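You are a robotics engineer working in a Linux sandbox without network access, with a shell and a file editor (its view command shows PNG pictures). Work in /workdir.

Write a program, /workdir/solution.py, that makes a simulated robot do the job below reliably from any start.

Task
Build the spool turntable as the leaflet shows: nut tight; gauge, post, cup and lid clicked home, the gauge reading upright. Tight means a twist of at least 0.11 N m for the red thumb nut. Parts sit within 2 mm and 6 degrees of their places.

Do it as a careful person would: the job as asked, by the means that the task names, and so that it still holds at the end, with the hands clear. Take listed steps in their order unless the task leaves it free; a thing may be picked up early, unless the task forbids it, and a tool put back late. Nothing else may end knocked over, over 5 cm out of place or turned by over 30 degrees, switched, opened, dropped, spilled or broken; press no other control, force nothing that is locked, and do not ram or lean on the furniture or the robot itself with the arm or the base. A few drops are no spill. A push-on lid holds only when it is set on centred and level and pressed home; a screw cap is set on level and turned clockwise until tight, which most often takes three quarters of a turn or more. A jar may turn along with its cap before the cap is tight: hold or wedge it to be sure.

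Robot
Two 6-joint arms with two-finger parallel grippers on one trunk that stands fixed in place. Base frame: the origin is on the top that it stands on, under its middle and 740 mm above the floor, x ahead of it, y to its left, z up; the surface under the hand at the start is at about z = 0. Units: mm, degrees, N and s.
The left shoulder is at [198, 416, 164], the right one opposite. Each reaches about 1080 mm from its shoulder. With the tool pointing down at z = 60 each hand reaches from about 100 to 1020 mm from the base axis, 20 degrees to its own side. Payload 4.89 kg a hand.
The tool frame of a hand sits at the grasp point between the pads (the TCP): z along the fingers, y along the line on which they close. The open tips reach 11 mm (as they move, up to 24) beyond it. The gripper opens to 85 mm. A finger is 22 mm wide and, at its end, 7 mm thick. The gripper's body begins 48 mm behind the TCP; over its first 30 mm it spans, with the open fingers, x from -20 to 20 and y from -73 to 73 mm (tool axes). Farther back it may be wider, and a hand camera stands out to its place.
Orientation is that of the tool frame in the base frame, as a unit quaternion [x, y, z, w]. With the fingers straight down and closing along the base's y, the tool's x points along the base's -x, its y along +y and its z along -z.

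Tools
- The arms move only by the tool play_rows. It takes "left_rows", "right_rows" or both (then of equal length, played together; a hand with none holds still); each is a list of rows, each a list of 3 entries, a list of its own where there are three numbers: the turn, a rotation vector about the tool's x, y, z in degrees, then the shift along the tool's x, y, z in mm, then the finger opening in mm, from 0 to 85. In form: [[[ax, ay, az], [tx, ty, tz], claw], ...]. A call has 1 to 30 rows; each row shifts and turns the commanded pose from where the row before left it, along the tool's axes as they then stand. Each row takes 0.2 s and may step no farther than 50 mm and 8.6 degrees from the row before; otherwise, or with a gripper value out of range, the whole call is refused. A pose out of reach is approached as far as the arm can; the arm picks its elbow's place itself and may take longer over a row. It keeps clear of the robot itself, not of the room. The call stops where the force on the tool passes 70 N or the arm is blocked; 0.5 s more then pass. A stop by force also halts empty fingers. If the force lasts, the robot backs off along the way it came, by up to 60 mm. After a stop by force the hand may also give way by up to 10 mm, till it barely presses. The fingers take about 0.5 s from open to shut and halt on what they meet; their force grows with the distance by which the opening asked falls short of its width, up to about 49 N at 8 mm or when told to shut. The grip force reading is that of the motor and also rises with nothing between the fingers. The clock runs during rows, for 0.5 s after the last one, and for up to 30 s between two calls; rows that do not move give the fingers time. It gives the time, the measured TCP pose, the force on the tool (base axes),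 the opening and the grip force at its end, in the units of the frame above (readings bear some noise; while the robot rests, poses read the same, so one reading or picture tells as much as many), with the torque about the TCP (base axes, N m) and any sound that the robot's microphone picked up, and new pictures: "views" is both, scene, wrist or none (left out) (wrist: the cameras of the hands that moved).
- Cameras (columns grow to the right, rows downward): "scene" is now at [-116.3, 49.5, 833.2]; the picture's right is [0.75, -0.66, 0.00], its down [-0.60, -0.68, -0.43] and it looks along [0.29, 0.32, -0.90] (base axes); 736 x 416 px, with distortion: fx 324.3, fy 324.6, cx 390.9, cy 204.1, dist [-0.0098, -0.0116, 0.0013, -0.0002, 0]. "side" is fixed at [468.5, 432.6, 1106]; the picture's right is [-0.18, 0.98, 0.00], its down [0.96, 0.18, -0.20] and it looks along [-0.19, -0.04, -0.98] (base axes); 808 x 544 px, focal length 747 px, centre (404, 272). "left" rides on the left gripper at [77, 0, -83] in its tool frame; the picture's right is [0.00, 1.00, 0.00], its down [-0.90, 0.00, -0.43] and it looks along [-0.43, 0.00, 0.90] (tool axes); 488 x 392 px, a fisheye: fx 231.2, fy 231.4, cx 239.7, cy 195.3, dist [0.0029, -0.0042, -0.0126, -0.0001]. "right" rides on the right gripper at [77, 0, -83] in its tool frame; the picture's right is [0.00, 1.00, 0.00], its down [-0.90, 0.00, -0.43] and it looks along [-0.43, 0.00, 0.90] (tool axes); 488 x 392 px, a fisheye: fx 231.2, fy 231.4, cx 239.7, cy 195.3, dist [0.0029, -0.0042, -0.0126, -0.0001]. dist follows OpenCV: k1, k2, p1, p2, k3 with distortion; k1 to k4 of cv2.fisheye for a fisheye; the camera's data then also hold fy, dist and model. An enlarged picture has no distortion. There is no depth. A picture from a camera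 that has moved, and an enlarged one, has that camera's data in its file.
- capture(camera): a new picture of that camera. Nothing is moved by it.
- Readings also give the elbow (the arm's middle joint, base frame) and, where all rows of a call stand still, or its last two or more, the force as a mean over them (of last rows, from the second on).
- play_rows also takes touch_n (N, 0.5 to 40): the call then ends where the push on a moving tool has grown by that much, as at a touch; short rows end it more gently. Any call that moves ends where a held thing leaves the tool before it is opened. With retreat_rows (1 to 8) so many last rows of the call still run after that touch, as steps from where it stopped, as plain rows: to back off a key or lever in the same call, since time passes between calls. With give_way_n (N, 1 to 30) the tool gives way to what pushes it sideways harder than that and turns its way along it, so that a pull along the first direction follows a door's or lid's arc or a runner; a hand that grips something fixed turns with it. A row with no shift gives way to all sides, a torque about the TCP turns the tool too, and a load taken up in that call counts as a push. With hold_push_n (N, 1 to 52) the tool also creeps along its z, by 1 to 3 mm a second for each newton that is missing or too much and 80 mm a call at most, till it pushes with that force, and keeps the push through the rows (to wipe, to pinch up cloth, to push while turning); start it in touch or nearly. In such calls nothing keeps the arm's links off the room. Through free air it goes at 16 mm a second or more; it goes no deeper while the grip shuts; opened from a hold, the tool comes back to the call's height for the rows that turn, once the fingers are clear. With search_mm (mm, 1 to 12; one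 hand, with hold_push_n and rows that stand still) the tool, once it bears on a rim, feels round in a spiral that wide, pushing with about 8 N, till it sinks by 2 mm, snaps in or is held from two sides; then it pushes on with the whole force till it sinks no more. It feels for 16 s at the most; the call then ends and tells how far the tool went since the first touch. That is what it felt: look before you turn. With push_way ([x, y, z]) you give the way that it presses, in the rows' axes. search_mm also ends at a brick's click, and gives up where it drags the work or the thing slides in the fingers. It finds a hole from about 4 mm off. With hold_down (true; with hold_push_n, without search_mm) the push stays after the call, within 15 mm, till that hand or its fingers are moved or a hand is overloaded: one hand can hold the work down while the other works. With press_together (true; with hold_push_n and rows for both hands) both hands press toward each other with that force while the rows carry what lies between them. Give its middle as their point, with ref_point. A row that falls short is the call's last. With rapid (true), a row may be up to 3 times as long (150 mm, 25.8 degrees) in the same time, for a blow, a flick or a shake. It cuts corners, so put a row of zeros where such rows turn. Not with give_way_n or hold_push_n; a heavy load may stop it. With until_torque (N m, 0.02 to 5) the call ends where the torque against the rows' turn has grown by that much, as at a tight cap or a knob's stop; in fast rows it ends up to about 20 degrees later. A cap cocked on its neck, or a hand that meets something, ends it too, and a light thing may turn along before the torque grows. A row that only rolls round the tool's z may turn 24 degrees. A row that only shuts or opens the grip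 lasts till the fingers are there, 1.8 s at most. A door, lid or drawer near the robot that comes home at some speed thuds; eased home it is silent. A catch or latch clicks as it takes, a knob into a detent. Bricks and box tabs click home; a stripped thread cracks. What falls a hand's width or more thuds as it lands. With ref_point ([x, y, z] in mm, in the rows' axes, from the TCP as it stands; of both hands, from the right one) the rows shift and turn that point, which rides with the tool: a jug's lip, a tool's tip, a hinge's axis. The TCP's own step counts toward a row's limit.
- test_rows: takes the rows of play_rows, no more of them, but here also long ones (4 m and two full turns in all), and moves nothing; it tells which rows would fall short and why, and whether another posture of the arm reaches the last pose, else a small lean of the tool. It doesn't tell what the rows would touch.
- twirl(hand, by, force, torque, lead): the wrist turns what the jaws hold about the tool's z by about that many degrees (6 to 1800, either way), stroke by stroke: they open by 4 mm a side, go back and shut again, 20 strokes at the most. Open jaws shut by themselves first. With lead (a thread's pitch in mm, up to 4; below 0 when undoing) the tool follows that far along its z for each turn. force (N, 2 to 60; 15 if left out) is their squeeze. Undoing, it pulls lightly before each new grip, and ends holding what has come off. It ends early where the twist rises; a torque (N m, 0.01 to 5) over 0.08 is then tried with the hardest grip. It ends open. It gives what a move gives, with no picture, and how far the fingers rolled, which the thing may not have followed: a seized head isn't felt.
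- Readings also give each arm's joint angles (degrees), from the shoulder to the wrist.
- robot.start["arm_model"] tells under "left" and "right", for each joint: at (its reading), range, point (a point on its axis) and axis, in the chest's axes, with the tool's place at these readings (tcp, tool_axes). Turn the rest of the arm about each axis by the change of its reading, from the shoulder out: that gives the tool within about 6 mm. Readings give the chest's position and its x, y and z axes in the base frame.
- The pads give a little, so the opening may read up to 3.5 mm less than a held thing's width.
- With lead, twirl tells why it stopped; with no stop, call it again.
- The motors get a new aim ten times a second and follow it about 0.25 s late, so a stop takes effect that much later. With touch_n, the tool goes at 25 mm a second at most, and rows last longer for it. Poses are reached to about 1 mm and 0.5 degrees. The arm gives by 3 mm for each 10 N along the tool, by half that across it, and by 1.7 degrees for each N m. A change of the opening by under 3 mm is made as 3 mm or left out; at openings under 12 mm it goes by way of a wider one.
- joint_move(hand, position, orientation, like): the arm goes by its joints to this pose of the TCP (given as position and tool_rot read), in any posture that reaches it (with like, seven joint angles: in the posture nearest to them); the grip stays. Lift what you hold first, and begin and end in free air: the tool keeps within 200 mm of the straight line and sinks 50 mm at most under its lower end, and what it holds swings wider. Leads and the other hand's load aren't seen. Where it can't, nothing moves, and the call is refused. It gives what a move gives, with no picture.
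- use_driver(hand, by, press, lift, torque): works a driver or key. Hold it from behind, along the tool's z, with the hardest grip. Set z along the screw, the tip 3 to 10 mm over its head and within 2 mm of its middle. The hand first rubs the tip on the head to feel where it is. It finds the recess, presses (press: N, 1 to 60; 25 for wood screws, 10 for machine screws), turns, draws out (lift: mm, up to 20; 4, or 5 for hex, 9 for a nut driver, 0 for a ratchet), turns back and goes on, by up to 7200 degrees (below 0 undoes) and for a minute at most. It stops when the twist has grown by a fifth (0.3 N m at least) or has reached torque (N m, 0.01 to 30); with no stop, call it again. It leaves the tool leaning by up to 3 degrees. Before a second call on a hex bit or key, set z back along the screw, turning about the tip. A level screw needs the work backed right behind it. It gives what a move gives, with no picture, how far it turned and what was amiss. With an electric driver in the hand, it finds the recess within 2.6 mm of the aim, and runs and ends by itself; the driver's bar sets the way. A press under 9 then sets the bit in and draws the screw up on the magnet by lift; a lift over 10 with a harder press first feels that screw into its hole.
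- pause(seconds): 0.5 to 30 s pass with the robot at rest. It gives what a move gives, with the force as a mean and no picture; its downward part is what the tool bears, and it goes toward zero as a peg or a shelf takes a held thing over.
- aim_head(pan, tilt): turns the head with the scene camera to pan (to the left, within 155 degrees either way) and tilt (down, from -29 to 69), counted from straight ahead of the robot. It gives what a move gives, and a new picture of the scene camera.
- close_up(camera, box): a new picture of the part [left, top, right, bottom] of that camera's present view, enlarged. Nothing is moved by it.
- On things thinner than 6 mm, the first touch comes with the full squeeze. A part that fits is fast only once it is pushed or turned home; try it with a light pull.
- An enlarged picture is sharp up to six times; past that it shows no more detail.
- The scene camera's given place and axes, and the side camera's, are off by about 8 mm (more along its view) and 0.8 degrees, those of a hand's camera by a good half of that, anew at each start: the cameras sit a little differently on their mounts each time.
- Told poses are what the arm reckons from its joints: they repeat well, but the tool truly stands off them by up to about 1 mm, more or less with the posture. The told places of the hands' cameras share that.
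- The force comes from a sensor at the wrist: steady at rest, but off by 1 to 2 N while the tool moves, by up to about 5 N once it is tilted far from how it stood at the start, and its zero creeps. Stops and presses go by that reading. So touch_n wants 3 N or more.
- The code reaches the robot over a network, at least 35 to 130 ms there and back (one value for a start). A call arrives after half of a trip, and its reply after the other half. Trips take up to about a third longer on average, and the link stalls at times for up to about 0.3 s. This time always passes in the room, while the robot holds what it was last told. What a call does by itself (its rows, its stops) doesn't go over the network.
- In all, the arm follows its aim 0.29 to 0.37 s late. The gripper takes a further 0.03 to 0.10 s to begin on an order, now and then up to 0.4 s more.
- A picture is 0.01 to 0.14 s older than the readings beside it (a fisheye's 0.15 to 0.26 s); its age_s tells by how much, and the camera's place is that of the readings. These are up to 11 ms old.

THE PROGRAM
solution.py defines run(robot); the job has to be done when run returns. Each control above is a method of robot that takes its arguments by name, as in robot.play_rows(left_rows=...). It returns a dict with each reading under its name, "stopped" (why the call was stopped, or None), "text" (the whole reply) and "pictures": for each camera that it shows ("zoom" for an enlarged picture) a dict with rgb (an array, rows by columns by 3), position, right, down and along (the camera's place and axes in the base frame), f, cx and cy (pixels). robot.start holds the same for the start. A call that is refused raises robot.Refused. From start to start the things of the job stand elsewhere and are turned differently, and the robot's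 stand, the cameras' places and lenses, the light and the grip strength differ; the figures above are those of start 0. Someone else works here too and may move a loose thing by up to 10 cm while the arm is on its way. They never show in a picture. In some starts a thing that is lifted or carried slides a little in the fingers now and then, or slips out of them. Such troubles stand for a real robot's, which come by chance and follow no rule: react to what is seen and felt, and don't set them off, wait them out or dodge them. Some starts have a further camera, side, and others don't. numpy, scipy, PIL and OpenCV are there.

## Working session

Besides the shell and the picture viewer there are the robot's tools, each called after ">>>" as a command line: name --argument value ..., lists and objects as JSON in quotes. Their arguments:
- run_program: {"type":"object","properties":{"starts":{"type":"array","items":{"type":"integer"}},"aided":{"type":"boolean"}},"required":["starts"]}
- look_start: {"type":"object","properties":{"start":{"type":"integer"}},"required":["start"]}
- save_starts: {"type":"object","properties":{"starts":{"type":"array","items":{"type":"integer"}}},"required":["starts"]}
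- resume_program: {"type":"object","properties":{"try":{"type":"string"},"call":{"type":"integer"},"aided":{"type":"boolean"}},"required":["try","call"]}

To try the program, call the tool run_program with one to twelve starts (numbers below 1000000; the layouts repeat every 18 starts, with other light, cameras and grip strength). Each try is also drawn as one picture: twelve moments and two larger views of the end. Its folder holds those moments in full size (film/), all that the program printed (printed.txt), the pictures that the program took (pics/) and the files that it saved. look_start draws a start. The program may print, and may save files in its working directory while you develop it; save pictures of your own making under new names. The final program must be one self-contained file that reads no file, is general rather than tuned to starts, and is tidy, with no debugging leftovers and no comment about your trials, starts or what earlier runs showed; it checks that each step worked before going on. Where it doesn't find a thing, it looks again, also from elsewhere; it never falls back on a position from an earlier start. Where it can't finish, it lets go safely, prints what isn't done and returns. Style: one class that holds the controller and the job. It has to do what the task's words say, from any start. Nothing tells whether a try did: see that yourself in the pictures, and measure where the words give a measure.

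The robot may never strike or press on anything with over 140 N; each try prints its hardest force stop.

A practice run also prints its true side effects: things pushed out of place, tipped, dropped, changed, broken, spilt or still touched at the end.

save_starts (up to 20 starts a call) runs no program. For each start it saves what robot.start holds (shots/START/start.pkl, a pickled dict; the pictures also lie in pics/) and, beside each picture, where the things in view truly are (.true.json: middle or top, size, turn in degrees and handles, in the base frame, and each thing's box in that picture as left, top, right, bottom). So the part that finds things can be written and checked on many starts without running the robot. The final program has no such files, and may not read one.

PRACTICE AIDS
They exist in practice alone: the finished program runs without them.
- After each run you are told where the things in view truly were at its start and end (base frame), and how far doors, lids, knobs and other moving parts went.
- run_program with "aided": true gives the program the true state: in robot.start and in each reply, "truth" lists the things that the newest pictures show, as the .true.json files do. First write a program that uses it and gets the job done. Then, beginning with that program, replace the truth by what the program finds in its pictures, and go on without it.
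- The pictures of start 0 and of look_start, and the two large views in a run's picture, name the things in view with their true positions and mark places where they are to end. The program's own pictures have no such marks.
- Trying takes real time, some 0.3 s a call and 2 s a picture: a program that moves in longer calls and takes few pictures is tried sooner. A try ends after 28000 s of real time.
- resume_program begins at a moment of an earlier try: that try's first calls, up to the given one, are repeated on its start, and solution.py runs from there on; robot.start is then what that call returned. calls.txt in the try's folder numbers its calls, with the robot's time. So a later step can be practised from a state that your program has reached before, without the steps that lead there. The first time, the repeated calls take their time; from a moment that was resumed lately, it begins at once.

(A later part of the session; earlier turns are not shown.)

>>> run_program --starts '[108,109,110,111,112,113,114,115,116,117,118,119]'

```text
start 108: the program ran to its end; ended at 330 s after 179 calls; force stops 0; side effects: none; picture: runs/026_start108/film.png
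truly, at the start (base frame, mm): turntable base middle [312.0, 419.0, 31.0], turned -98.0 degrees; race disc middle [270.0, 618.0, 7.0], turned -88.0 degrees; ball cage middle [221.0, 767.0, 7.0], turned -84.0 degrees; spool platter middle [191.0, 222.0, 10.0], turned -85.0 degrees; sample spool middle [483.0, 95.0, 22.0], turned -75.0 degrees; steel ball middle [375.0, 704.0, 13.0], turned -79.0 degrees; steel ball middle [384.0, 659.0, 13.0], turned -79.0 degrees; steel ball middle [393.0, 613.0, 13.0], turned -79.0 degrees; steel ball middle [420.0, 713.0, 13.0], turned -79.0 degrees; steel ball middle [429.0, 667.0, 13.0], turned -79.0 degrees; steel ball middle [438.0, 622.0, 13.0], turned -79.0 degrees; felt plug middle [382.0, 150.0, 9.0], turned -109.0 degrees; desiccant pod middle [310.0, 719.0, 20.0], turned -82.0 degrees; desiccant pod middle [458.0, 822.0, 20.0], turned -83.0 degrees; red thumb nut middle [280.0, 80.0, 7.0], turned -100.0 degrees; wiper post middle [379.0, 221.0, 24.0], turned -108.0 degrees
truly, at the end (base frame, mm): turntable base middle [312.0, 420.0, 31.0], turned -98.0 degrees; race disc middle [270.0, 618.0, 7.0], turned -88.0 degrees; ball cage middle [221.0, 767.0, 7.0], turned -84.0 degrees; spool platter middle [191.0, 222.0, 10.0], turned -85.0 degrees; sample spool middle [483.0, 95.0, 22.0], turned -75.0 degrees; steel ball middle [375.0, 704.0, 13.0], turned -79.0 degrees; steel ball middle [384.0, 659.0, 13.0], turned -79.0 degrees; steel ball middle [393.0, 613.0, 13.0], turned -79.0 degrees; steel ball middle [420.0, 713.0, 13.0], turned -79.0 degrees; steel ball middle [429.0, 667.0, 13.0], turned -79.0 degrees; steel ball middle [438.0, 622.0, 13.0], turned -79.0 degrees; felt plug middle [382.0, 150.0, 9.0],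 turned -109.0 degrees; desiccant pod middle [276.0, 517.0, 32.0], turned -104.0 degrees; desiccant pod middle [375.0, 503.0, 32.0], turned -106.0 degrees; red thumb nut middle [280.0, 80.0, 7.0], turned -100.0 degrees; wiper post middle [379.0, 221.0, 24.0], turned -108.0 degrees
FAILED RuntimeError('the right hand was stopped: stopped in row 3 (right hand): the held thing left the tool; the commanded pose is now the measured one')

start 109: the program ran to its end; ended at 230 s after 128 calls; force stops 0; side effects: turn pod is still touched; picture: runs/026_start109/film.png
truly, at the start (base frame, mm): turntable base middle [258.0, 436.0, 31.0], turned -102.0 degrees; race disc middle [188.0, 628.0, 7.0], turned -89.0 degrees; ball cage middle [173.0, 758.0, 7.0], turned -72.0 degrees; spool platter middle [143.0, 231.0, 10.0], turned -92.0 degrees; sample spool middle [463.0, 147.0, 22.0], turned -107.0 degrees; steel ball middle [282.0, 711.0, 13.0], turned -92.0 degrees; steel ball middle [280.0, 666.0, 13.0], turned -92.0 degrees; steel ball middle [278.0, 620.0, 13.0], turned -92.0 degrees; steel ball middle [328.0, 710.0, 13.0], turned -92.0 degrees; steel ball middle [326.0, 664.0, 13.0], turned -92.0 degrees; steel ball middle [324.0, 618.0, 13.0], turned -92.0 degrees; felt plug middle [357.0, 237.0, 9.0], turned -76.0 degrees; desiccant pod middle [281.0, 774.0, 20.0], turned -85.0 degrees; desiccant pod middle [454.0, 779.0, 20.0], turned -120.0 degrees; red thumb nut middle [73.0, 134.0, 7.0], turned -69.0 degrees; wiper post middle [305.0, 271.0, 24.0], turned -79.0 degrees
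truly, at the end (base frame, mm): turntable base middle [258.0, 436.0, 31.0], turned -102.0 degrees; race disc middle [188.0, 628.0, 7.0], turned -89.0 degrees; ball cage middle [173.0, 758.0, 7.0], turned -72.0 degrees; spool platter middle [143.0, 231.0, 10.0], turned -92.0 degrees; sample spool middle [463.0, 147.0, 22.0], turned -107.0 degrees; steel ball middle [282.0, 711.0, 13.0], turned -92.0 degrees; steel ball middle [280.0, 666.0, 13.0], turned -92.0 degrees; steel ball middle [278.0, 620.0, 13.0], turned -92.0 degrees; steel ball middle [328.0, 710.0, 13.0], turned -92.0 degrees; steel ball middle [326.0, 664.0, 13.0], turned -92.0 degrees; steel ball middle [324.0, 618.0, 13.0], turned -92.0 degrees; felt plug middle [357.0, 237.0, 9.0], turned -76.0 degrees; desiccant pod middle [228.0, 536.0, 32.0], turned -128.0 degrees; desiccant pod middle [326.0, 515.0, 152.0], turned -13.0 degrees; red thumb nut middle [73.0, 134.0, 7.0], turned -69.0 degrees; wiper post middle [305.0, 271.0, 24.0], turned -79.0 degrees
FAILED RuntimeError('the pod did not go in')

start 110: the program ran to its end; ended at 508 s after 280 calls; force stops 0; side effects: none; picture: runs/026_start110/film.png
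truly, at the start (base frame, mm): turntable base middle [252.0, 443.0, 31.0], turned -81.0 degrees; race disc middle [100.0, 644.0, 7.0], turned -107.0 degrees; ball cage middle [149.0, 802.0, 7.0], turned -58.0 degrees; spool platter middle [60.0, 285.0, 10.0], turned -114.0 degrees; sample spool middle [420.0, 126.0, 22.0], turned -116.0 degrees; steel ball middle [291.0, 716.0, 13.0], turned -97.0 degrees; steel ball middle [286.0, 670.0, 13.0], turned -97.0 degrees; steel ball middle [280.0, 625.0, 13.0], turned -97.0 degrees; steel ball middle [337.0, 711.0, 13.0], turned -97.0 degrees; steel ball middle [331.0, 665.0, 13.0], turned -97.0 degrees; steel ball middle [326.0, 619.0, 13.0], turned -97.0 degrees; felt plug middle [342.0, 293.0, 9.0], turned -77.0 degrees; desiccant pod middle [222.0, 686.0, 20.0], turned -72.0 degrees; desiccant pod middle [262.0, 836.0, 20.0], turned -91.0 degrees; red thumb nut middle [160.0, 149.0, 7.0], turned -92.0 degrees; wiper post middle [216.0, 247.0, 24.0], turned -85.0 degrees
truly, at the end (base frame, mm): turntable base middle [252.0, 443.0, 31.0], turned -81.0 degrees; race disc middle [248.0, 467.0, 19.0], turned 158.0 degrees; ball cage middle [248.0, 466.0, 22.0], turned -141.0 degrees; spool platter middle [60.0, 285.0, 10.0], turned -114.0 degrees; sample spool middle [420.0, 126.0, 22.0], turned -116.0 degrees; steel ball middle [291.0, 716.0, 13.0], turned -97.0 degrees; steel ball middle [286.0, 670.0, 13.0], turned -97.0 degrees; steel ball middle [280.0, 625.0, 13.0], turned -97.0 degrees; steel ball middle [337.0, 711.0, 13.0], turned -97.0 degrees; steel ball middle [331.0, 665.0, 13.0], turned -97.0 degrees; steel ball middle [326.0, 619.0, 13.0], turned -97.0 degrees; felt plug middle [342.0, 293.0,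 9.0], turned -77.0 degrees; desiccant pod middle [188.0, 525.0, 32.0], turned -154.0 degrees; desiccant pod middle [288.0, 540.0, 32.0], turned -112.0 degrees; red thumb nut middle [160.0, 149.0, 7.0], turned -92.0 degrees; wiper post middle [216.0, 247.0, 24.0], turned -85.0 degrees
FAILED RuntimeError('the ball was not where it seemed to be')

start 111: the program ran to its end; ended at 312 s after 177 calls; force stops 0; side effects: none; picture: runs/026_start111/film.png
truly, at the start (base frame, mm): turntable base middle [298.0, 423.0, 31.0], turned -91.0 degrees; race disc middle [241.0, 625.0, 7.0], turned -103.0 degrees; ball cage middle [169.0, 762.0, 7.0], turned -101.0 degrees; spool platter middle [189.0, 225.0, 10.0], turned -107.0 degrees; sample spool middle [523.0, 111.0, 22.0], turned -56.0 degrees; steel ball middle [387.0, 694.0, 13.0], turned -84.0 degrees; steel ball middle [393.0, 648.0, 13.0], turned -84.0 degrees; steel ball middle [398.0, 602.0, 13.0], turned -84.0 degrees; steel ball middle [433.0, 699.0, 13.0], turned -84.0 degrees; steel ball middle [438.0, 653.0, 13.0], turned -84.0 degrees; steel ball middle [443.0, 607.0, 13.0], turned -84.0 degrees; felt plug middle [476.0, 223.0, 9.0], turned -75.0 degrees; desiccant pod middle [276.0, 811.0, 20.0], turned -96.0 degrees; desiccant pod middle [581.0, 754.0, 20.0], turned -64.0 degrees; red thumb nut middle [163.0, 118.0, 7.0], turned -58.0 degrees; wiper post middle [360.0, 247.0, 24.0], turned -122.0 degrees
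truly, at the end (base frame, mm): turntable base middle [298.0, 423.0, 31.0], turned -91.0 degrees; race disc middle [241.0, 625.0, 7.0], turned -103.0 degrees; ball cage middle [169.0, 762.0, 7.0], turned -101.0 degrees; spool platter middle [189.0, 225.0, 10.0], turned -107.0 degrees; sample spool middle [523.0, 111.0, 22.0], turned -56.0 degrees; steel ball middle [387.0, 694.0, 13.0], turned -84.0 degrees; steel ball middle [393.0, 648.0, 13.0], turned -84.0 degrees; steel ball middle [398.0, 602.0, 13.0], turned -84.0 degrees; steel ball middle [433.0, 699.0, 13.0], turned -84.0 degrees; steel ball middle [438.0, 653.0, 13.0], turned -84.0 degrees; steel ball middle [443.0, 607.0, 13.0], turned -84.0 degrees; felt plug middle [476.0, 223.0, 9.0], turned -75.0 degrees; desiccant pod middle [250.0, 515.0, 32.0], turned -141.0 degrees; desiccant pod middle [349.0, 513.0, 32.0], turned 24.0 degrees; red thumb nut middle [163.0, 118.0, 7.0], turned -58.0 degrees; wiper post middle [360.0, 247.0, 24.0], turned -122.0 degrees
FAILED RuntimeError('the right hand was stopped: stopped in row 2 (right hand): the held thing left the tool; the commanded pose is now the measured one')

start 112: the program ran to its end; ended at 222 s after 105 calls; force stops 0; side effects: turn pod is still touched; picture: runs/026_start112/film.png
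truly, at the start (base frame, mm): turntable base middle [210.0, 419.0, 31.0], turned -92.0 degrees; race disc middle [72.0, 627.0, 7.0], turned -119.0 degrees; ball cage middle [122.0, 778.0, 7.0], turned -77.0 degrees; spool platter middle [188.0, 217.0, 10.0], turned -89.0 degrees; sample spool middle [403.0, 112.0, 22.0], turned -128.0 degrees; steel ball middle [300.0, 713.0, 13.0], turned -90.0 degrees; steel ball middle [300.0, 667.0, 13.0], turned -90.0 degrees; steel ball middle [300.0, 621.0, 13.0], turned -90.0 degrees; steel ball middle [346.0, 713.0, 13.0], turned -90.0 degrees; steel ball middle [346.0, 667.0, 13.0], turned -90.0 degrees; steel ball middle [346.0, 621.0, 13.0], turned -90.0 degrees; felt plug middle [294.0, 166.0, 9.0], turned -103.0 degrees; desiccant pod middle [240.0, 707.0, 20.0], turned -63.0 degrees; desiccant pod middle [411.0, 717.0, 20.0], turned -78.0 degrees; red thumb nut middle [9.0, 235.0, 7.0], turned -92.0 degrees; wiper post middle [296.0, 268.0, 24.0], turned -69.0 degrees
truly, at the end (base frame, mm): turntable base middle [210.0, 419.0, 31.0], turned -92.0 degrees; race disc middle [72.0, 627.0, 7.0], turned -119.0 degrees; ball cage middle [122.0, 778.0, 7.0], turned -77.0 degrees; spool platter middle [188.0, 217.0, 10.0], turned -89.0 degrees; sample spool middle [403.0, 112.0, 22.0], turned -128.0 degrees; steel ball middle [300.0, 713.0, 13.0], turned -90.0 degrees; steel ball middle [300.0, 667.0, 13.0], turned -90.0 degrees; steel ball middle [300.0, 621.0, 13.0], turned -90.0 degrees; steel ball middle [346.0, 713.0, 13.0], turned -90.0 degrees; steel ball middle [346.0, 667.0, 13.0], turned -90.0 degrees; steel ball middle [346.0, 621.0, 13.0], turned -90.0 degrees; felt plug middle [294.0, 166.0, 9.0],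 turned -103.0 degrees; desiccant pod middle [175.0, 514.0, 161.0], turned -147.0 degrees; desiccant pod middle [411.0, 717.0, 20.0], turned -78.0 degrees; red thumb nut middle [9.0, 235.0, 7.0], turned -92.0 degrees; wiper post middle [296.0, 268.0, 24.0], turned -69.0 degrees
FAILED RuntimeError('the pod did not go in')

start 113: the program ran to its end; ended at 324 s after 183 calls; force stops 0; side effects: none; picture: runs/026_start113/film.png
truly, at the start (base frame, mm): turntable base middle [306.0, 430.0, 31.0], turned -98.0 degrees; race disc middle [188.0, 629.0, 7.0], turned -107.0 degrees; ball cage middle [281.0, 787.0, 7.0], turned -83.0 degrees; spool platter middle [289.0, 229.0, 10.0], turned -98.0 degrees; sample spool middle [490.0, 94.0, 22.0], turned -71.0 degrees; steel ball middle [410.0, 698.0, 13.0], turned -99.0 degrees; steel ball middle [402.0, 653.0, 13.0], turned -99.0 degrees; steel ball middle [395.0, 607.0, 13.0], turned -99.0 degrees; steel ball middle [455.0, 691.0, 13.0], turned -99.0 degrees; steel ball middle [448.0, 645.0, 13.0], turned -99.0 degrees; steel ball middle [441.0, 600.0, 13.0], turned -99.0 degrees; felt plug middle [470.0, 208.0, 9.0], turned -112.0 degrees; desiccant pod middle [333.0, 692.0, 20.0], turned -68.0 degrees; desiccant pod middle [526.0, 749.0, 20.0], turned -126.0 degrees; red thumb nut middle [128.0, 221.0, 7.0], turned -100.0 degrees; wiper post middle [478.0, 303.0, 24.0], turned -52.0 degrees
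truly, at the end (base frame, mm): turntable base middle [306.0, 430.0, 31.0], turned -98.0 degrees; race disc middle [188.0, 629.0, 7.0], turned -107.0 degrees; ball cage middle [281.0, 787.0, 7.0], turned -83.0 degrees; spool platter middle [289.0, 229.0, 10.0], turned -98.0 degrees; sample spool middle [490.0, 94.0, 22.0], turned -71.0 degrees; steel ball middle [410.0, 698.0, 13.0], turned -99.0 degrees; steel ball middle [402.0, 653.0, 13.0], turned -99.0 degrees; steel ball middle [395.0, 607.0, 13.0], turned -99.0 degrees; steel ball middle [455.0, 691.0, 13.0], turned -99.0 degrees; steel ball middle [448.0, 645.0, 13.0], turned -99.0 degrees; steel ball middle [441.0, 600.0, 13.0], turned -99.0 degrees; felt plug middle [470.0, 208.0, 9.0], turned -112.0 degrees; desiccant pod middle [270.0, 528.0, 32.0], turned -60.0 degrees; desiccant pod middle [369.0, 512.0, 32.0], turned -134.0 degrees; red thumb nut middle [128.0, 221.0, 7.0], turned -100.0 degrees; wiper post middle [478.0, 303.0, 24.0], turned -52.0 degrees
FAILED RuntimeError('the right hand was stopped: stopped in row 3 (right hand): the held thing left the tool; the commanded pose is now the measured one')

start 114: the program ran to its end; ended at 326 s after 182 calls; force stops 0; side effects: none; picture: runs/026_start114/film.png
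truly, at the start (base frame, mm): turntable base middle [311.0, 441.0, 31.0], turned -80.0 degrees; race disc middle [294.0, 643.0, 7.0], turned -90.0 degrees; ball cage middle [202.0, 775.0, 7.0], turned -89.0 degrees; spool platter middle [229.0, 238.0, 10.0], turned -103.0 degrees; sample spool middle [499.0, 82.0, 22.0], turned -100.0 degrees; steel ball middle [393.0, 714.0, 13.0], turned -89.0 degrees; steel ball middle [394.0, 668.0, 13.0], turned -89.0 degrees; steel ball middle [395.0, 622.0, 13.0], turned -89.0 degrees; steel ball middle [439.0, 715.0, 13.0], turned -89.0 degrees; steel ball middle [440.0, 669.0, 13.0], turned -89.0 degrees; steel ball middle [441.0, 623.0, 13.0], turned -89.0 degrees; felt plug middle [446.0, 232.0, 9.0], turned -60.0 degrees; desiccant pod middle [332.0, 809.0, 20.0], turned -94.0 degrees; desiccant pod middle [456.0, 825.0, 20.0], turned -95.0 degrees; red thumb nut middle [329.0, 258.0, 7.0], turned -93.0 degrees; wiper post middle [370.0, 263.0, 24.0], turned -76.0 degrees
truly, at the end (base frame, mm): turntable base middle [311.0, 441.0, 31.0], turned -80.0 degrees; race disc middle [294.0, 643.0, 7.0], turned -90.0 degrees; ball cage middle [202.0, 775.0, 7.0], turned -89.0 degrees; spool platter middle [229.0, 238.0, 10.0], turned -103.0 degrees; sample spool middle [499.0, 82.0, 22.0], turned -100.0 degrees; steel ball middle [393.0, 714.0, 13.0], turned -89.0 degrees; steel ball middle [394.0, 668.0, 13.0], turned -89.0 degrees; steel ball middle [395.0, 622.0, 13.0], turned -89.0 degrees; steel ball middle [439.0, 715.0, 13.0], turned -89.0 degrees; steel ball middle [440.0, 669.0, 13.0], turned -89.0 degrees; steel ball middle [441.0, 623.0, 13.0], turned -89.0 degrees; felt plug middle [446.0, 232.0, 9.0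], turned -60.0 degrees; desiccant pod middle [246.0, 522.0, 32.0], turned -128.0 degrees; desiccant pod middle [344.0, 540.0, 32.0], turned -99.0 degrees; red thumb nut middle [329.0, 258.0, 7.0], turned -93.0 degrees; wiper post middle [370.0, 263.0, 24.0], turned -76.0 degrees
FAILED RuntimeError('the right hand was stopped: stopped in row 3 (right hand): the held thing left the tool; the commanded pose is now the measured one')

start 115: the program ran to its end; ended at 1009 s after 528 calls; force stops 0; side effects: none; picture: runs/026_start115/film.png
truly, at the start (base frame, mm): turntable base middle [283.0, 423.0, 31.0], turned -92.0 degrees; race disc middle [81.0, 553.0, 7.0], turned -96.0 degrees; ball cage middle [131.0, 770.0, 7.0], turned -64.0 degrees; spool platter middle [98.0, 248.0, 10.0], turned -115.0 degrees; sample spool middle [433.0, 120.0, 22.0], turned -123.0 degrees; steel ball middle [312.0, 699.0, 13.0], turned -85.0 degrees; steel ball middle [316.0, 653.0, 13.0], turned -85.0 degrees; steel ball middle [320.0, 607.0, 13.0], turned -85.0 degrees; steel ball middle [358.0, 703.0, 13.0], turned -85.0 degrees; steel ball middle [362.0, 657.0, 13.0], turned -85.0 degrees; steel ball middle [366.0, 611.0, 13.0], turned -85.0 degrees; felt plug middle [391.0, 313.0, 9.0], turned -92.0 degrees; desiccant pod middle [243.0, 779.0, 20.0], turned -76.0 degrees; desiccant pod middle [426.0, 739.0, 20.0], turned -74.0 degrees; red thumb nut middle [108.0, 125.0, 7.0], turned -59.0 degrees; wiper post middle [257.0, 223.0, 24.0], turned -86.0 degrees
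truly, at the end (base frame, mm): turntable base middle [282.0, 423.0, 31.0], turned -93.0 degrees; race disc middle [284.0, 448.0, 19.0], turned -131.0 degrees; ball cage middle [284.0, 448.0, 22.0], turned -152.0 degrees; spool platter middle [283.0, 448.0, 40.0], turned -118.0 degrees; sample spool middle [433.0, 120.0, 22.0], turned -123.0 degrees; steel ball middle [254.0, 468.0, 23.0], turned -174.0 degrees; steel ball middle [316.0, 466.0, 23.0], turned -114.0 degrees; steel ball middle [283.0, 411.0, 23.0], turned -80.0 degrees; steel ball middle [253.0, 432.0, 23.0], turned -128.0 degrees; steel ball middle [286.0, 484.0, 23.0], turned -68.0 degrees; steel ball middle [315.0, 429.0, 23.0], turned -174.0 degrees; felt plug middle [391.0, 313.0, 9.0], turned -92.0 degrees; desiccant pod middle [336.0, 512.0, 32.0], turned -109.0 degrees; desiccant pod middle [236.0, 517.0, 32.0], turned -108.0 degrees; red thumb nut middle [284.0, 448.0, 58.0], turned -160.0 degrees; wiper post middle [321.0, 341.0, 36.0], turned -89.0 degrees
FAILED RuntimeError('the right hand was stopped: stopped in row 3 (right hand): the held thing left the tool; the commanded pose is now the measured one')

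start 116: the program ran to its end; ended at 334 s after 183 calls; force stops 0; side effects: none; picture: runs/026_start116/film.png
truly, at the start (base frame, mm): turntable base middle [309.0, 429.0, 31.0], turned -110.0 degrees; race disc middle [255.0, 624.0, 7.0], turned -92.0 degrees; ball cage middle [194.0, 764.0, 7.0], turned -97.0 degrees; spool platter middle [285.0, 223.0, 10.0], turned -92.0 degrees; sample spool middle [467.0, 117.0, 22.0], turned -82.0 degrees; steel ball middle [380.0, 720.0, 13.0], turned -94.0 degrees; steel ball middle [376.0, 674.0, 13.0], turned -94.0 degrees; steel ball middle [373.0, 628.0, 13.0], turned -94.0 degrees; steel ball middle [426.0, 717.0, 13.0], turned -94.0 degrees; steel ball middle [422.0, 671.0, 13.0], turned -94.0 degrees; steel ball middle [419.0, 625.0, 13.0], turned -94.0 degrees; felt plug middle [532.0, 230.0, 9.0], turned -63.0 degrees; desiccant pod middle [309.0, 804.0, 20.0], turned -65.0 degrees; desiccant pod middle [397.0, 816.0, 20.0], turned -101.0 degrees; red thumb nut middle [165.0, 238.0, 7.0], turned -63.0 degrees; wiper post middle [456.0, 323.0, 24.0], turned -111.0 degrees
truly, at the end (base frame, mm): turntable base middle [309.0, 429.0, 31.0], turned -110.0 degrees; race disc middle [255.0, 624.0, 7.0], turned -92.0 degrees; ball cage middle [194.0, 764.0, 7.0], turned -97.0 degrees; spool platter middle [285.0, 223.0, 10.0], turned -92.0 degrees; sample spool middle [467.0, 117.0, 22.0], turned -82.0 degrees; steel ball middle [380.0, 720.0, 13.0], turned -94.0 degrees; steel ball middle [376.0, 674.0, 13.0], turned -94.0 degrees; steel ball middle [373.0, 628.0, 13.0], turned -94.0 degrees; steel ball middle [426.0, 717.0, 13.0], turned -94.0 degrees; steel ball middle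 [422.0, 671.0, 13.0], turned -94.0 degrees; steel ball middle [419.0, 625.0, 13.0], turned -94.0 degrees; felt plug middle [532.0, 230.0, 9.0], turned -63.0 degrees; desiccant pod middle [293.0, 531.0, 32.0], turned -85.0 degrees; desiccant pod middle [387.0, 498.0, 32.0], turned -122.0 degrees; red thumb nut middle [165.0, 238.0, 7.0], turned -63.0 degrees; wiper post middle [456.0, 323.0, 24.0], turned -111.0 degrees
FAILED RuntimeError('the right hand was stopped: stopped in row 5 (right hand): the held thing left the tool; the commanded pose is now the measured one')

start 117: the program ran to its end; ended at 561 s after 319 calls; force stops 1, the hardest at 70 N; side effects: none; picture: runs/026_start117/film.png
truly, at the start (base frame, mm): turntable base middle [272.0, 415.0, 31.0], turned -94.0 degrees; race disc middle [114.0, 621.0, 7.0], turned -96.0 degrees; ball cage middle [105.0, 785.0, 7.0], turned -56.0 degrees; spool platter middle [66.0, 285.0, 10.0], turned -83.0 degrees; sample spool middle [424.0, 142.0, 22.0], turned -90.0 degrees; steel ball middle [302.0, 696.0, 13.0], turned -100.0 degrees; steel ball middle [294.0, 650.0, 13.0], turned -100.0 degrees; steel ball middle [286.0, 605.0, 13.0], turned -100.0 degrees; steel ball middle [347.0, 688.0, 13.0], turned -100.0 degrees; steel ball middle [339.0, 643.0, 13.0], turned -100.0 degrees; steel ball middle [332.0, 597.0, 13.0], turned -100.0 degrees; felt plug middle [250.0, 166.0, 9.0], turned -58.0 degrees; desiccant pod middle [302.0, 801.0, 20.0], turned -53.0 degrees; desiccant pod middle [233.0, 825.0, 20.0], turned -101.0 degrees; red thumb nut middle [140.0, 164.0, 7.0], turned -87.0 degrees; wiper post middle [275.0, 240.0, 24.0], turned -68.0 degrees
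truly, at the end (base frame, mm): turntable base middle [272.0, 415.0, 31.0], turned -94.0 degrees; race disc middle [274.0, 440.0, 19.0], turned -160.0 degrees; ball cage middle [275.0, 440.0, 22.0], turned -154.0 degrees; spool platter middle [66.0, 285.0, 10.0], turned -83.0 degrees; sample spool middle [424.0, 142.0, 22.0], turned -90.0 degrees; steel ball middle [302.0, 696.0, 13.0], turned -100.0 degrees; steel ball middle [294.0, 650.0, 13.0], turned -100.0 degrees; steel ball middle [273.0, 404.0, 23.0], turned 128.0 degrees; steel ball middle [347.0, 688.0, 13.0], turned -100.0 degrees; steel ball middle [339.0, 643.0, 13.0], turned -100.0 degrees; steel ball middle [285.0, 414.0, 29.0], turned 17.0 degrees; felt plug middle [250.0, 166.0, 9.0], turned -58.0 degrees; desiccant pod middle [229.0, 510.0, 32.0], turned -116.0 degrees; desiccant pod middle [329.0, 502.0, 32.0], turned -150.0 degrees; red thumb nut middle [140.0, 164.0, 7.0], turned -87.0 degrees; wiper post middle [275.0, 240.0, 24.0], turned -68.0 degrees
FAILED RuntimeError('the left hand was stopped: stopped in row 7 (left hand): the held thing left the tool; the commanded pose is now the measured one')

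start 118: the program ran to its end; ended at 356 s after 196 calls; force stops 0; side effects: none; picture: runs/026_start118/film.png
truly, at the start (base frame, mm): turntable base middle [303.0, 426.0, 31.0], turned -97.0 degrees; race disc middle [211.0, 620.0, 7.0], turned -92.0 degrees; ball cage middle [213.0, 780.0, 7.0], turned -98.0 degrees; spool platter middle [266.0, 234.0, 10.0], turned -94.0 degrees; sample spool middle [471.0, 110.0, 22.0], turned -102.0 degrees; steel ball middle [400.0, 702.0, 13.0], turned -100.0 degrees; steel ball middle [391.0, 656.0, 13.0], turned -100.0 degrees; steel ball middle [383.0, 611.0, 13.0], turned -100.0 degrees; steel ball middle [445.0, 694.0, 13.0], turned -100.0 degrees; steel ball middle [437.0, 648.0, 13.0], turned -100.0 degrees; steel ball middle [428.0, 603.0, 13.0], turned -100.0 degrees; felt plug middle [367.0, 271.0, 9.0], turned -95.0 degrees; desiccant pod middle [409.0, 821.0, 20.0], turned -107.0 degrees; desiccant pod middle [506.0, 718.0, 20.0], turned -122.0 degrees; red thumb nut middle [152.0, 129.0, 7.0], turned -82.0 degrees; wiper post middle [414.0, 341.0, 24.0], turned -118.0 degrees
truly, at the end (base frame, mm): turntable base middle [303.0, 426.0, 31.0], turned -97.0 degrees; race disc middle [211.0, 620.0, 7.0], turned -92.0 degrees; ball cage middle [213.0, 780.0, 7.0], turned -98.0 degrees; spool platter middle [266.0, 234.0, 10.0], turned -94.0 degrees; sample spool middle [471.0, 110.0, 22.0], turned -102.0 degrees; steel ball middle [400.0, 702.0, 13.0], turned -100.0 degrees; steel ball middle [391.0, 656.0, 13.0], turned -100.0 degrees; steel ball middle [383.0, 611.0, 13.0], turned -100.0 degrees; steel ball middle [445.0, 694.0, 13.0], turned -100.0 degrees; steel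 ball middle [437.0, 648.0, 13.0], turned -100.0 degrees; steel ball middle [428.0, 603.0, 13.0], turned -100.0 degrees; felt plug middle [367.0, 271.0, 9.0], turned -95.0 degrees; desiccant pod middle [365.0, 510.0, 32.0], turned -128.0 degrees; desiccant pod middle [265.0, 523.0, 32.0], turned -128.0 degrees; red thumb nut middle [152.0, 129.0, 7.0], turned -82.0 degrees; wiper post middle [414.0, 341.0, 24.0], turned -118.0 degrees
FAILED RuntimeError('the right hand was stopped: stopped in row 5 (right hand): the held thing left the tool; the commanded pose is now the measured one')

start 119: the program ran to its end; ended at 233 s after 133 calls; force stops 0; side effects: turn pod is still touched; picture: runs/026_start119/film.png
truly, at the start (base frame, mm): turntable base middle [250.0, 424.0, 31.0], turned -96.0 degrees; race disc middle [88.0, 546.0, 7.0], turned -103.0 degrees; ball cage middle [169.0, 781.0, 7.0], turned -44.0 degrees; spool platter middle [90.0, 280.0, 10.0], turned -85.0 degrees; sample spool middle [376.0, 106.0, 22.0], turned -82.0 degrees; steel ball middle [284.0, 699.0, 13.0], turned -89.0 degrees; steel ball middle [284.0, 653.0, 13.0], turned -89.0 degrees; steel ball middle [285.0, 607.0, 13.0], turned -89.0 degrees; steel ball middle [330.0, 699.0, 13.0], turned -89.0 degrees; steel ball middle [330.0, 653.0, 13.0], turned -89.0 degrees; steel ball middle [331.0, 607.0, 13.0], turned -89.0 degrees; felt plug middle [274.0, 207.0, 9.0], turned -117.0 degrees; desiccant pod middle [197.0, 664.0, 20.0], turned -100.0 degrees; desiccant pod middle [279.0, 786.0, 20.0], turned -105.0 degrees; red thumb nut middle [158.0, 106.0, 7.0], turned -89.0 degrees; wiper post middle [296.0, 272.0, 24.0], turned -107.0 degrees
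truly, at the end (base frame, mm): turntable base middle [250.0, 424.0, 31.0], turned -96.0 degrees; race disc middle [88.0, 546.0, 7.0], turned -103.0 degrees; ball cage middle [169.0, 781.0, 7.0], turned -44.0 degrees; spool platter middle [90.0, 280.0, 10.0], turned -85.0 degrees; sample spool middle [376.0, 106.0, 22.0], turned -82.0 degrees; steel ball middle [284.0, 699.0, 13.0], turned -89.0 degrees; steel ball middle [284.0, 653.0, 13.0], turned -89.0 degrees; steel ball middle [285.0, 607.0, 13.0], turned -89.0 degrees; steel ball middle [330.0, 699.0, 13.0], turned -89.0 degrees; steel ball middle [330.0, 653.0, 13.0], turned -89.0 degrees; steel ball middle [331.0, 607.0, 13.0], turned -89.0 degrees; felt plug middle [274.0, 207.0, 9.0], turned -117.0 degrees; desiccant pod middle [206.0, 518.0, 35.0], turned -157.0 degrees; desiccant pod middle [335.0, 547.0, 173.0], turned -125.0 degrees; red thumb nut middle [158.0, 106.0, 7.0], turned -89.0 degrees; wiper post middle [296.0, 272.0, 24.0], turned -107.0 degrees
FAILED RuntimeError('the base was moved')
```

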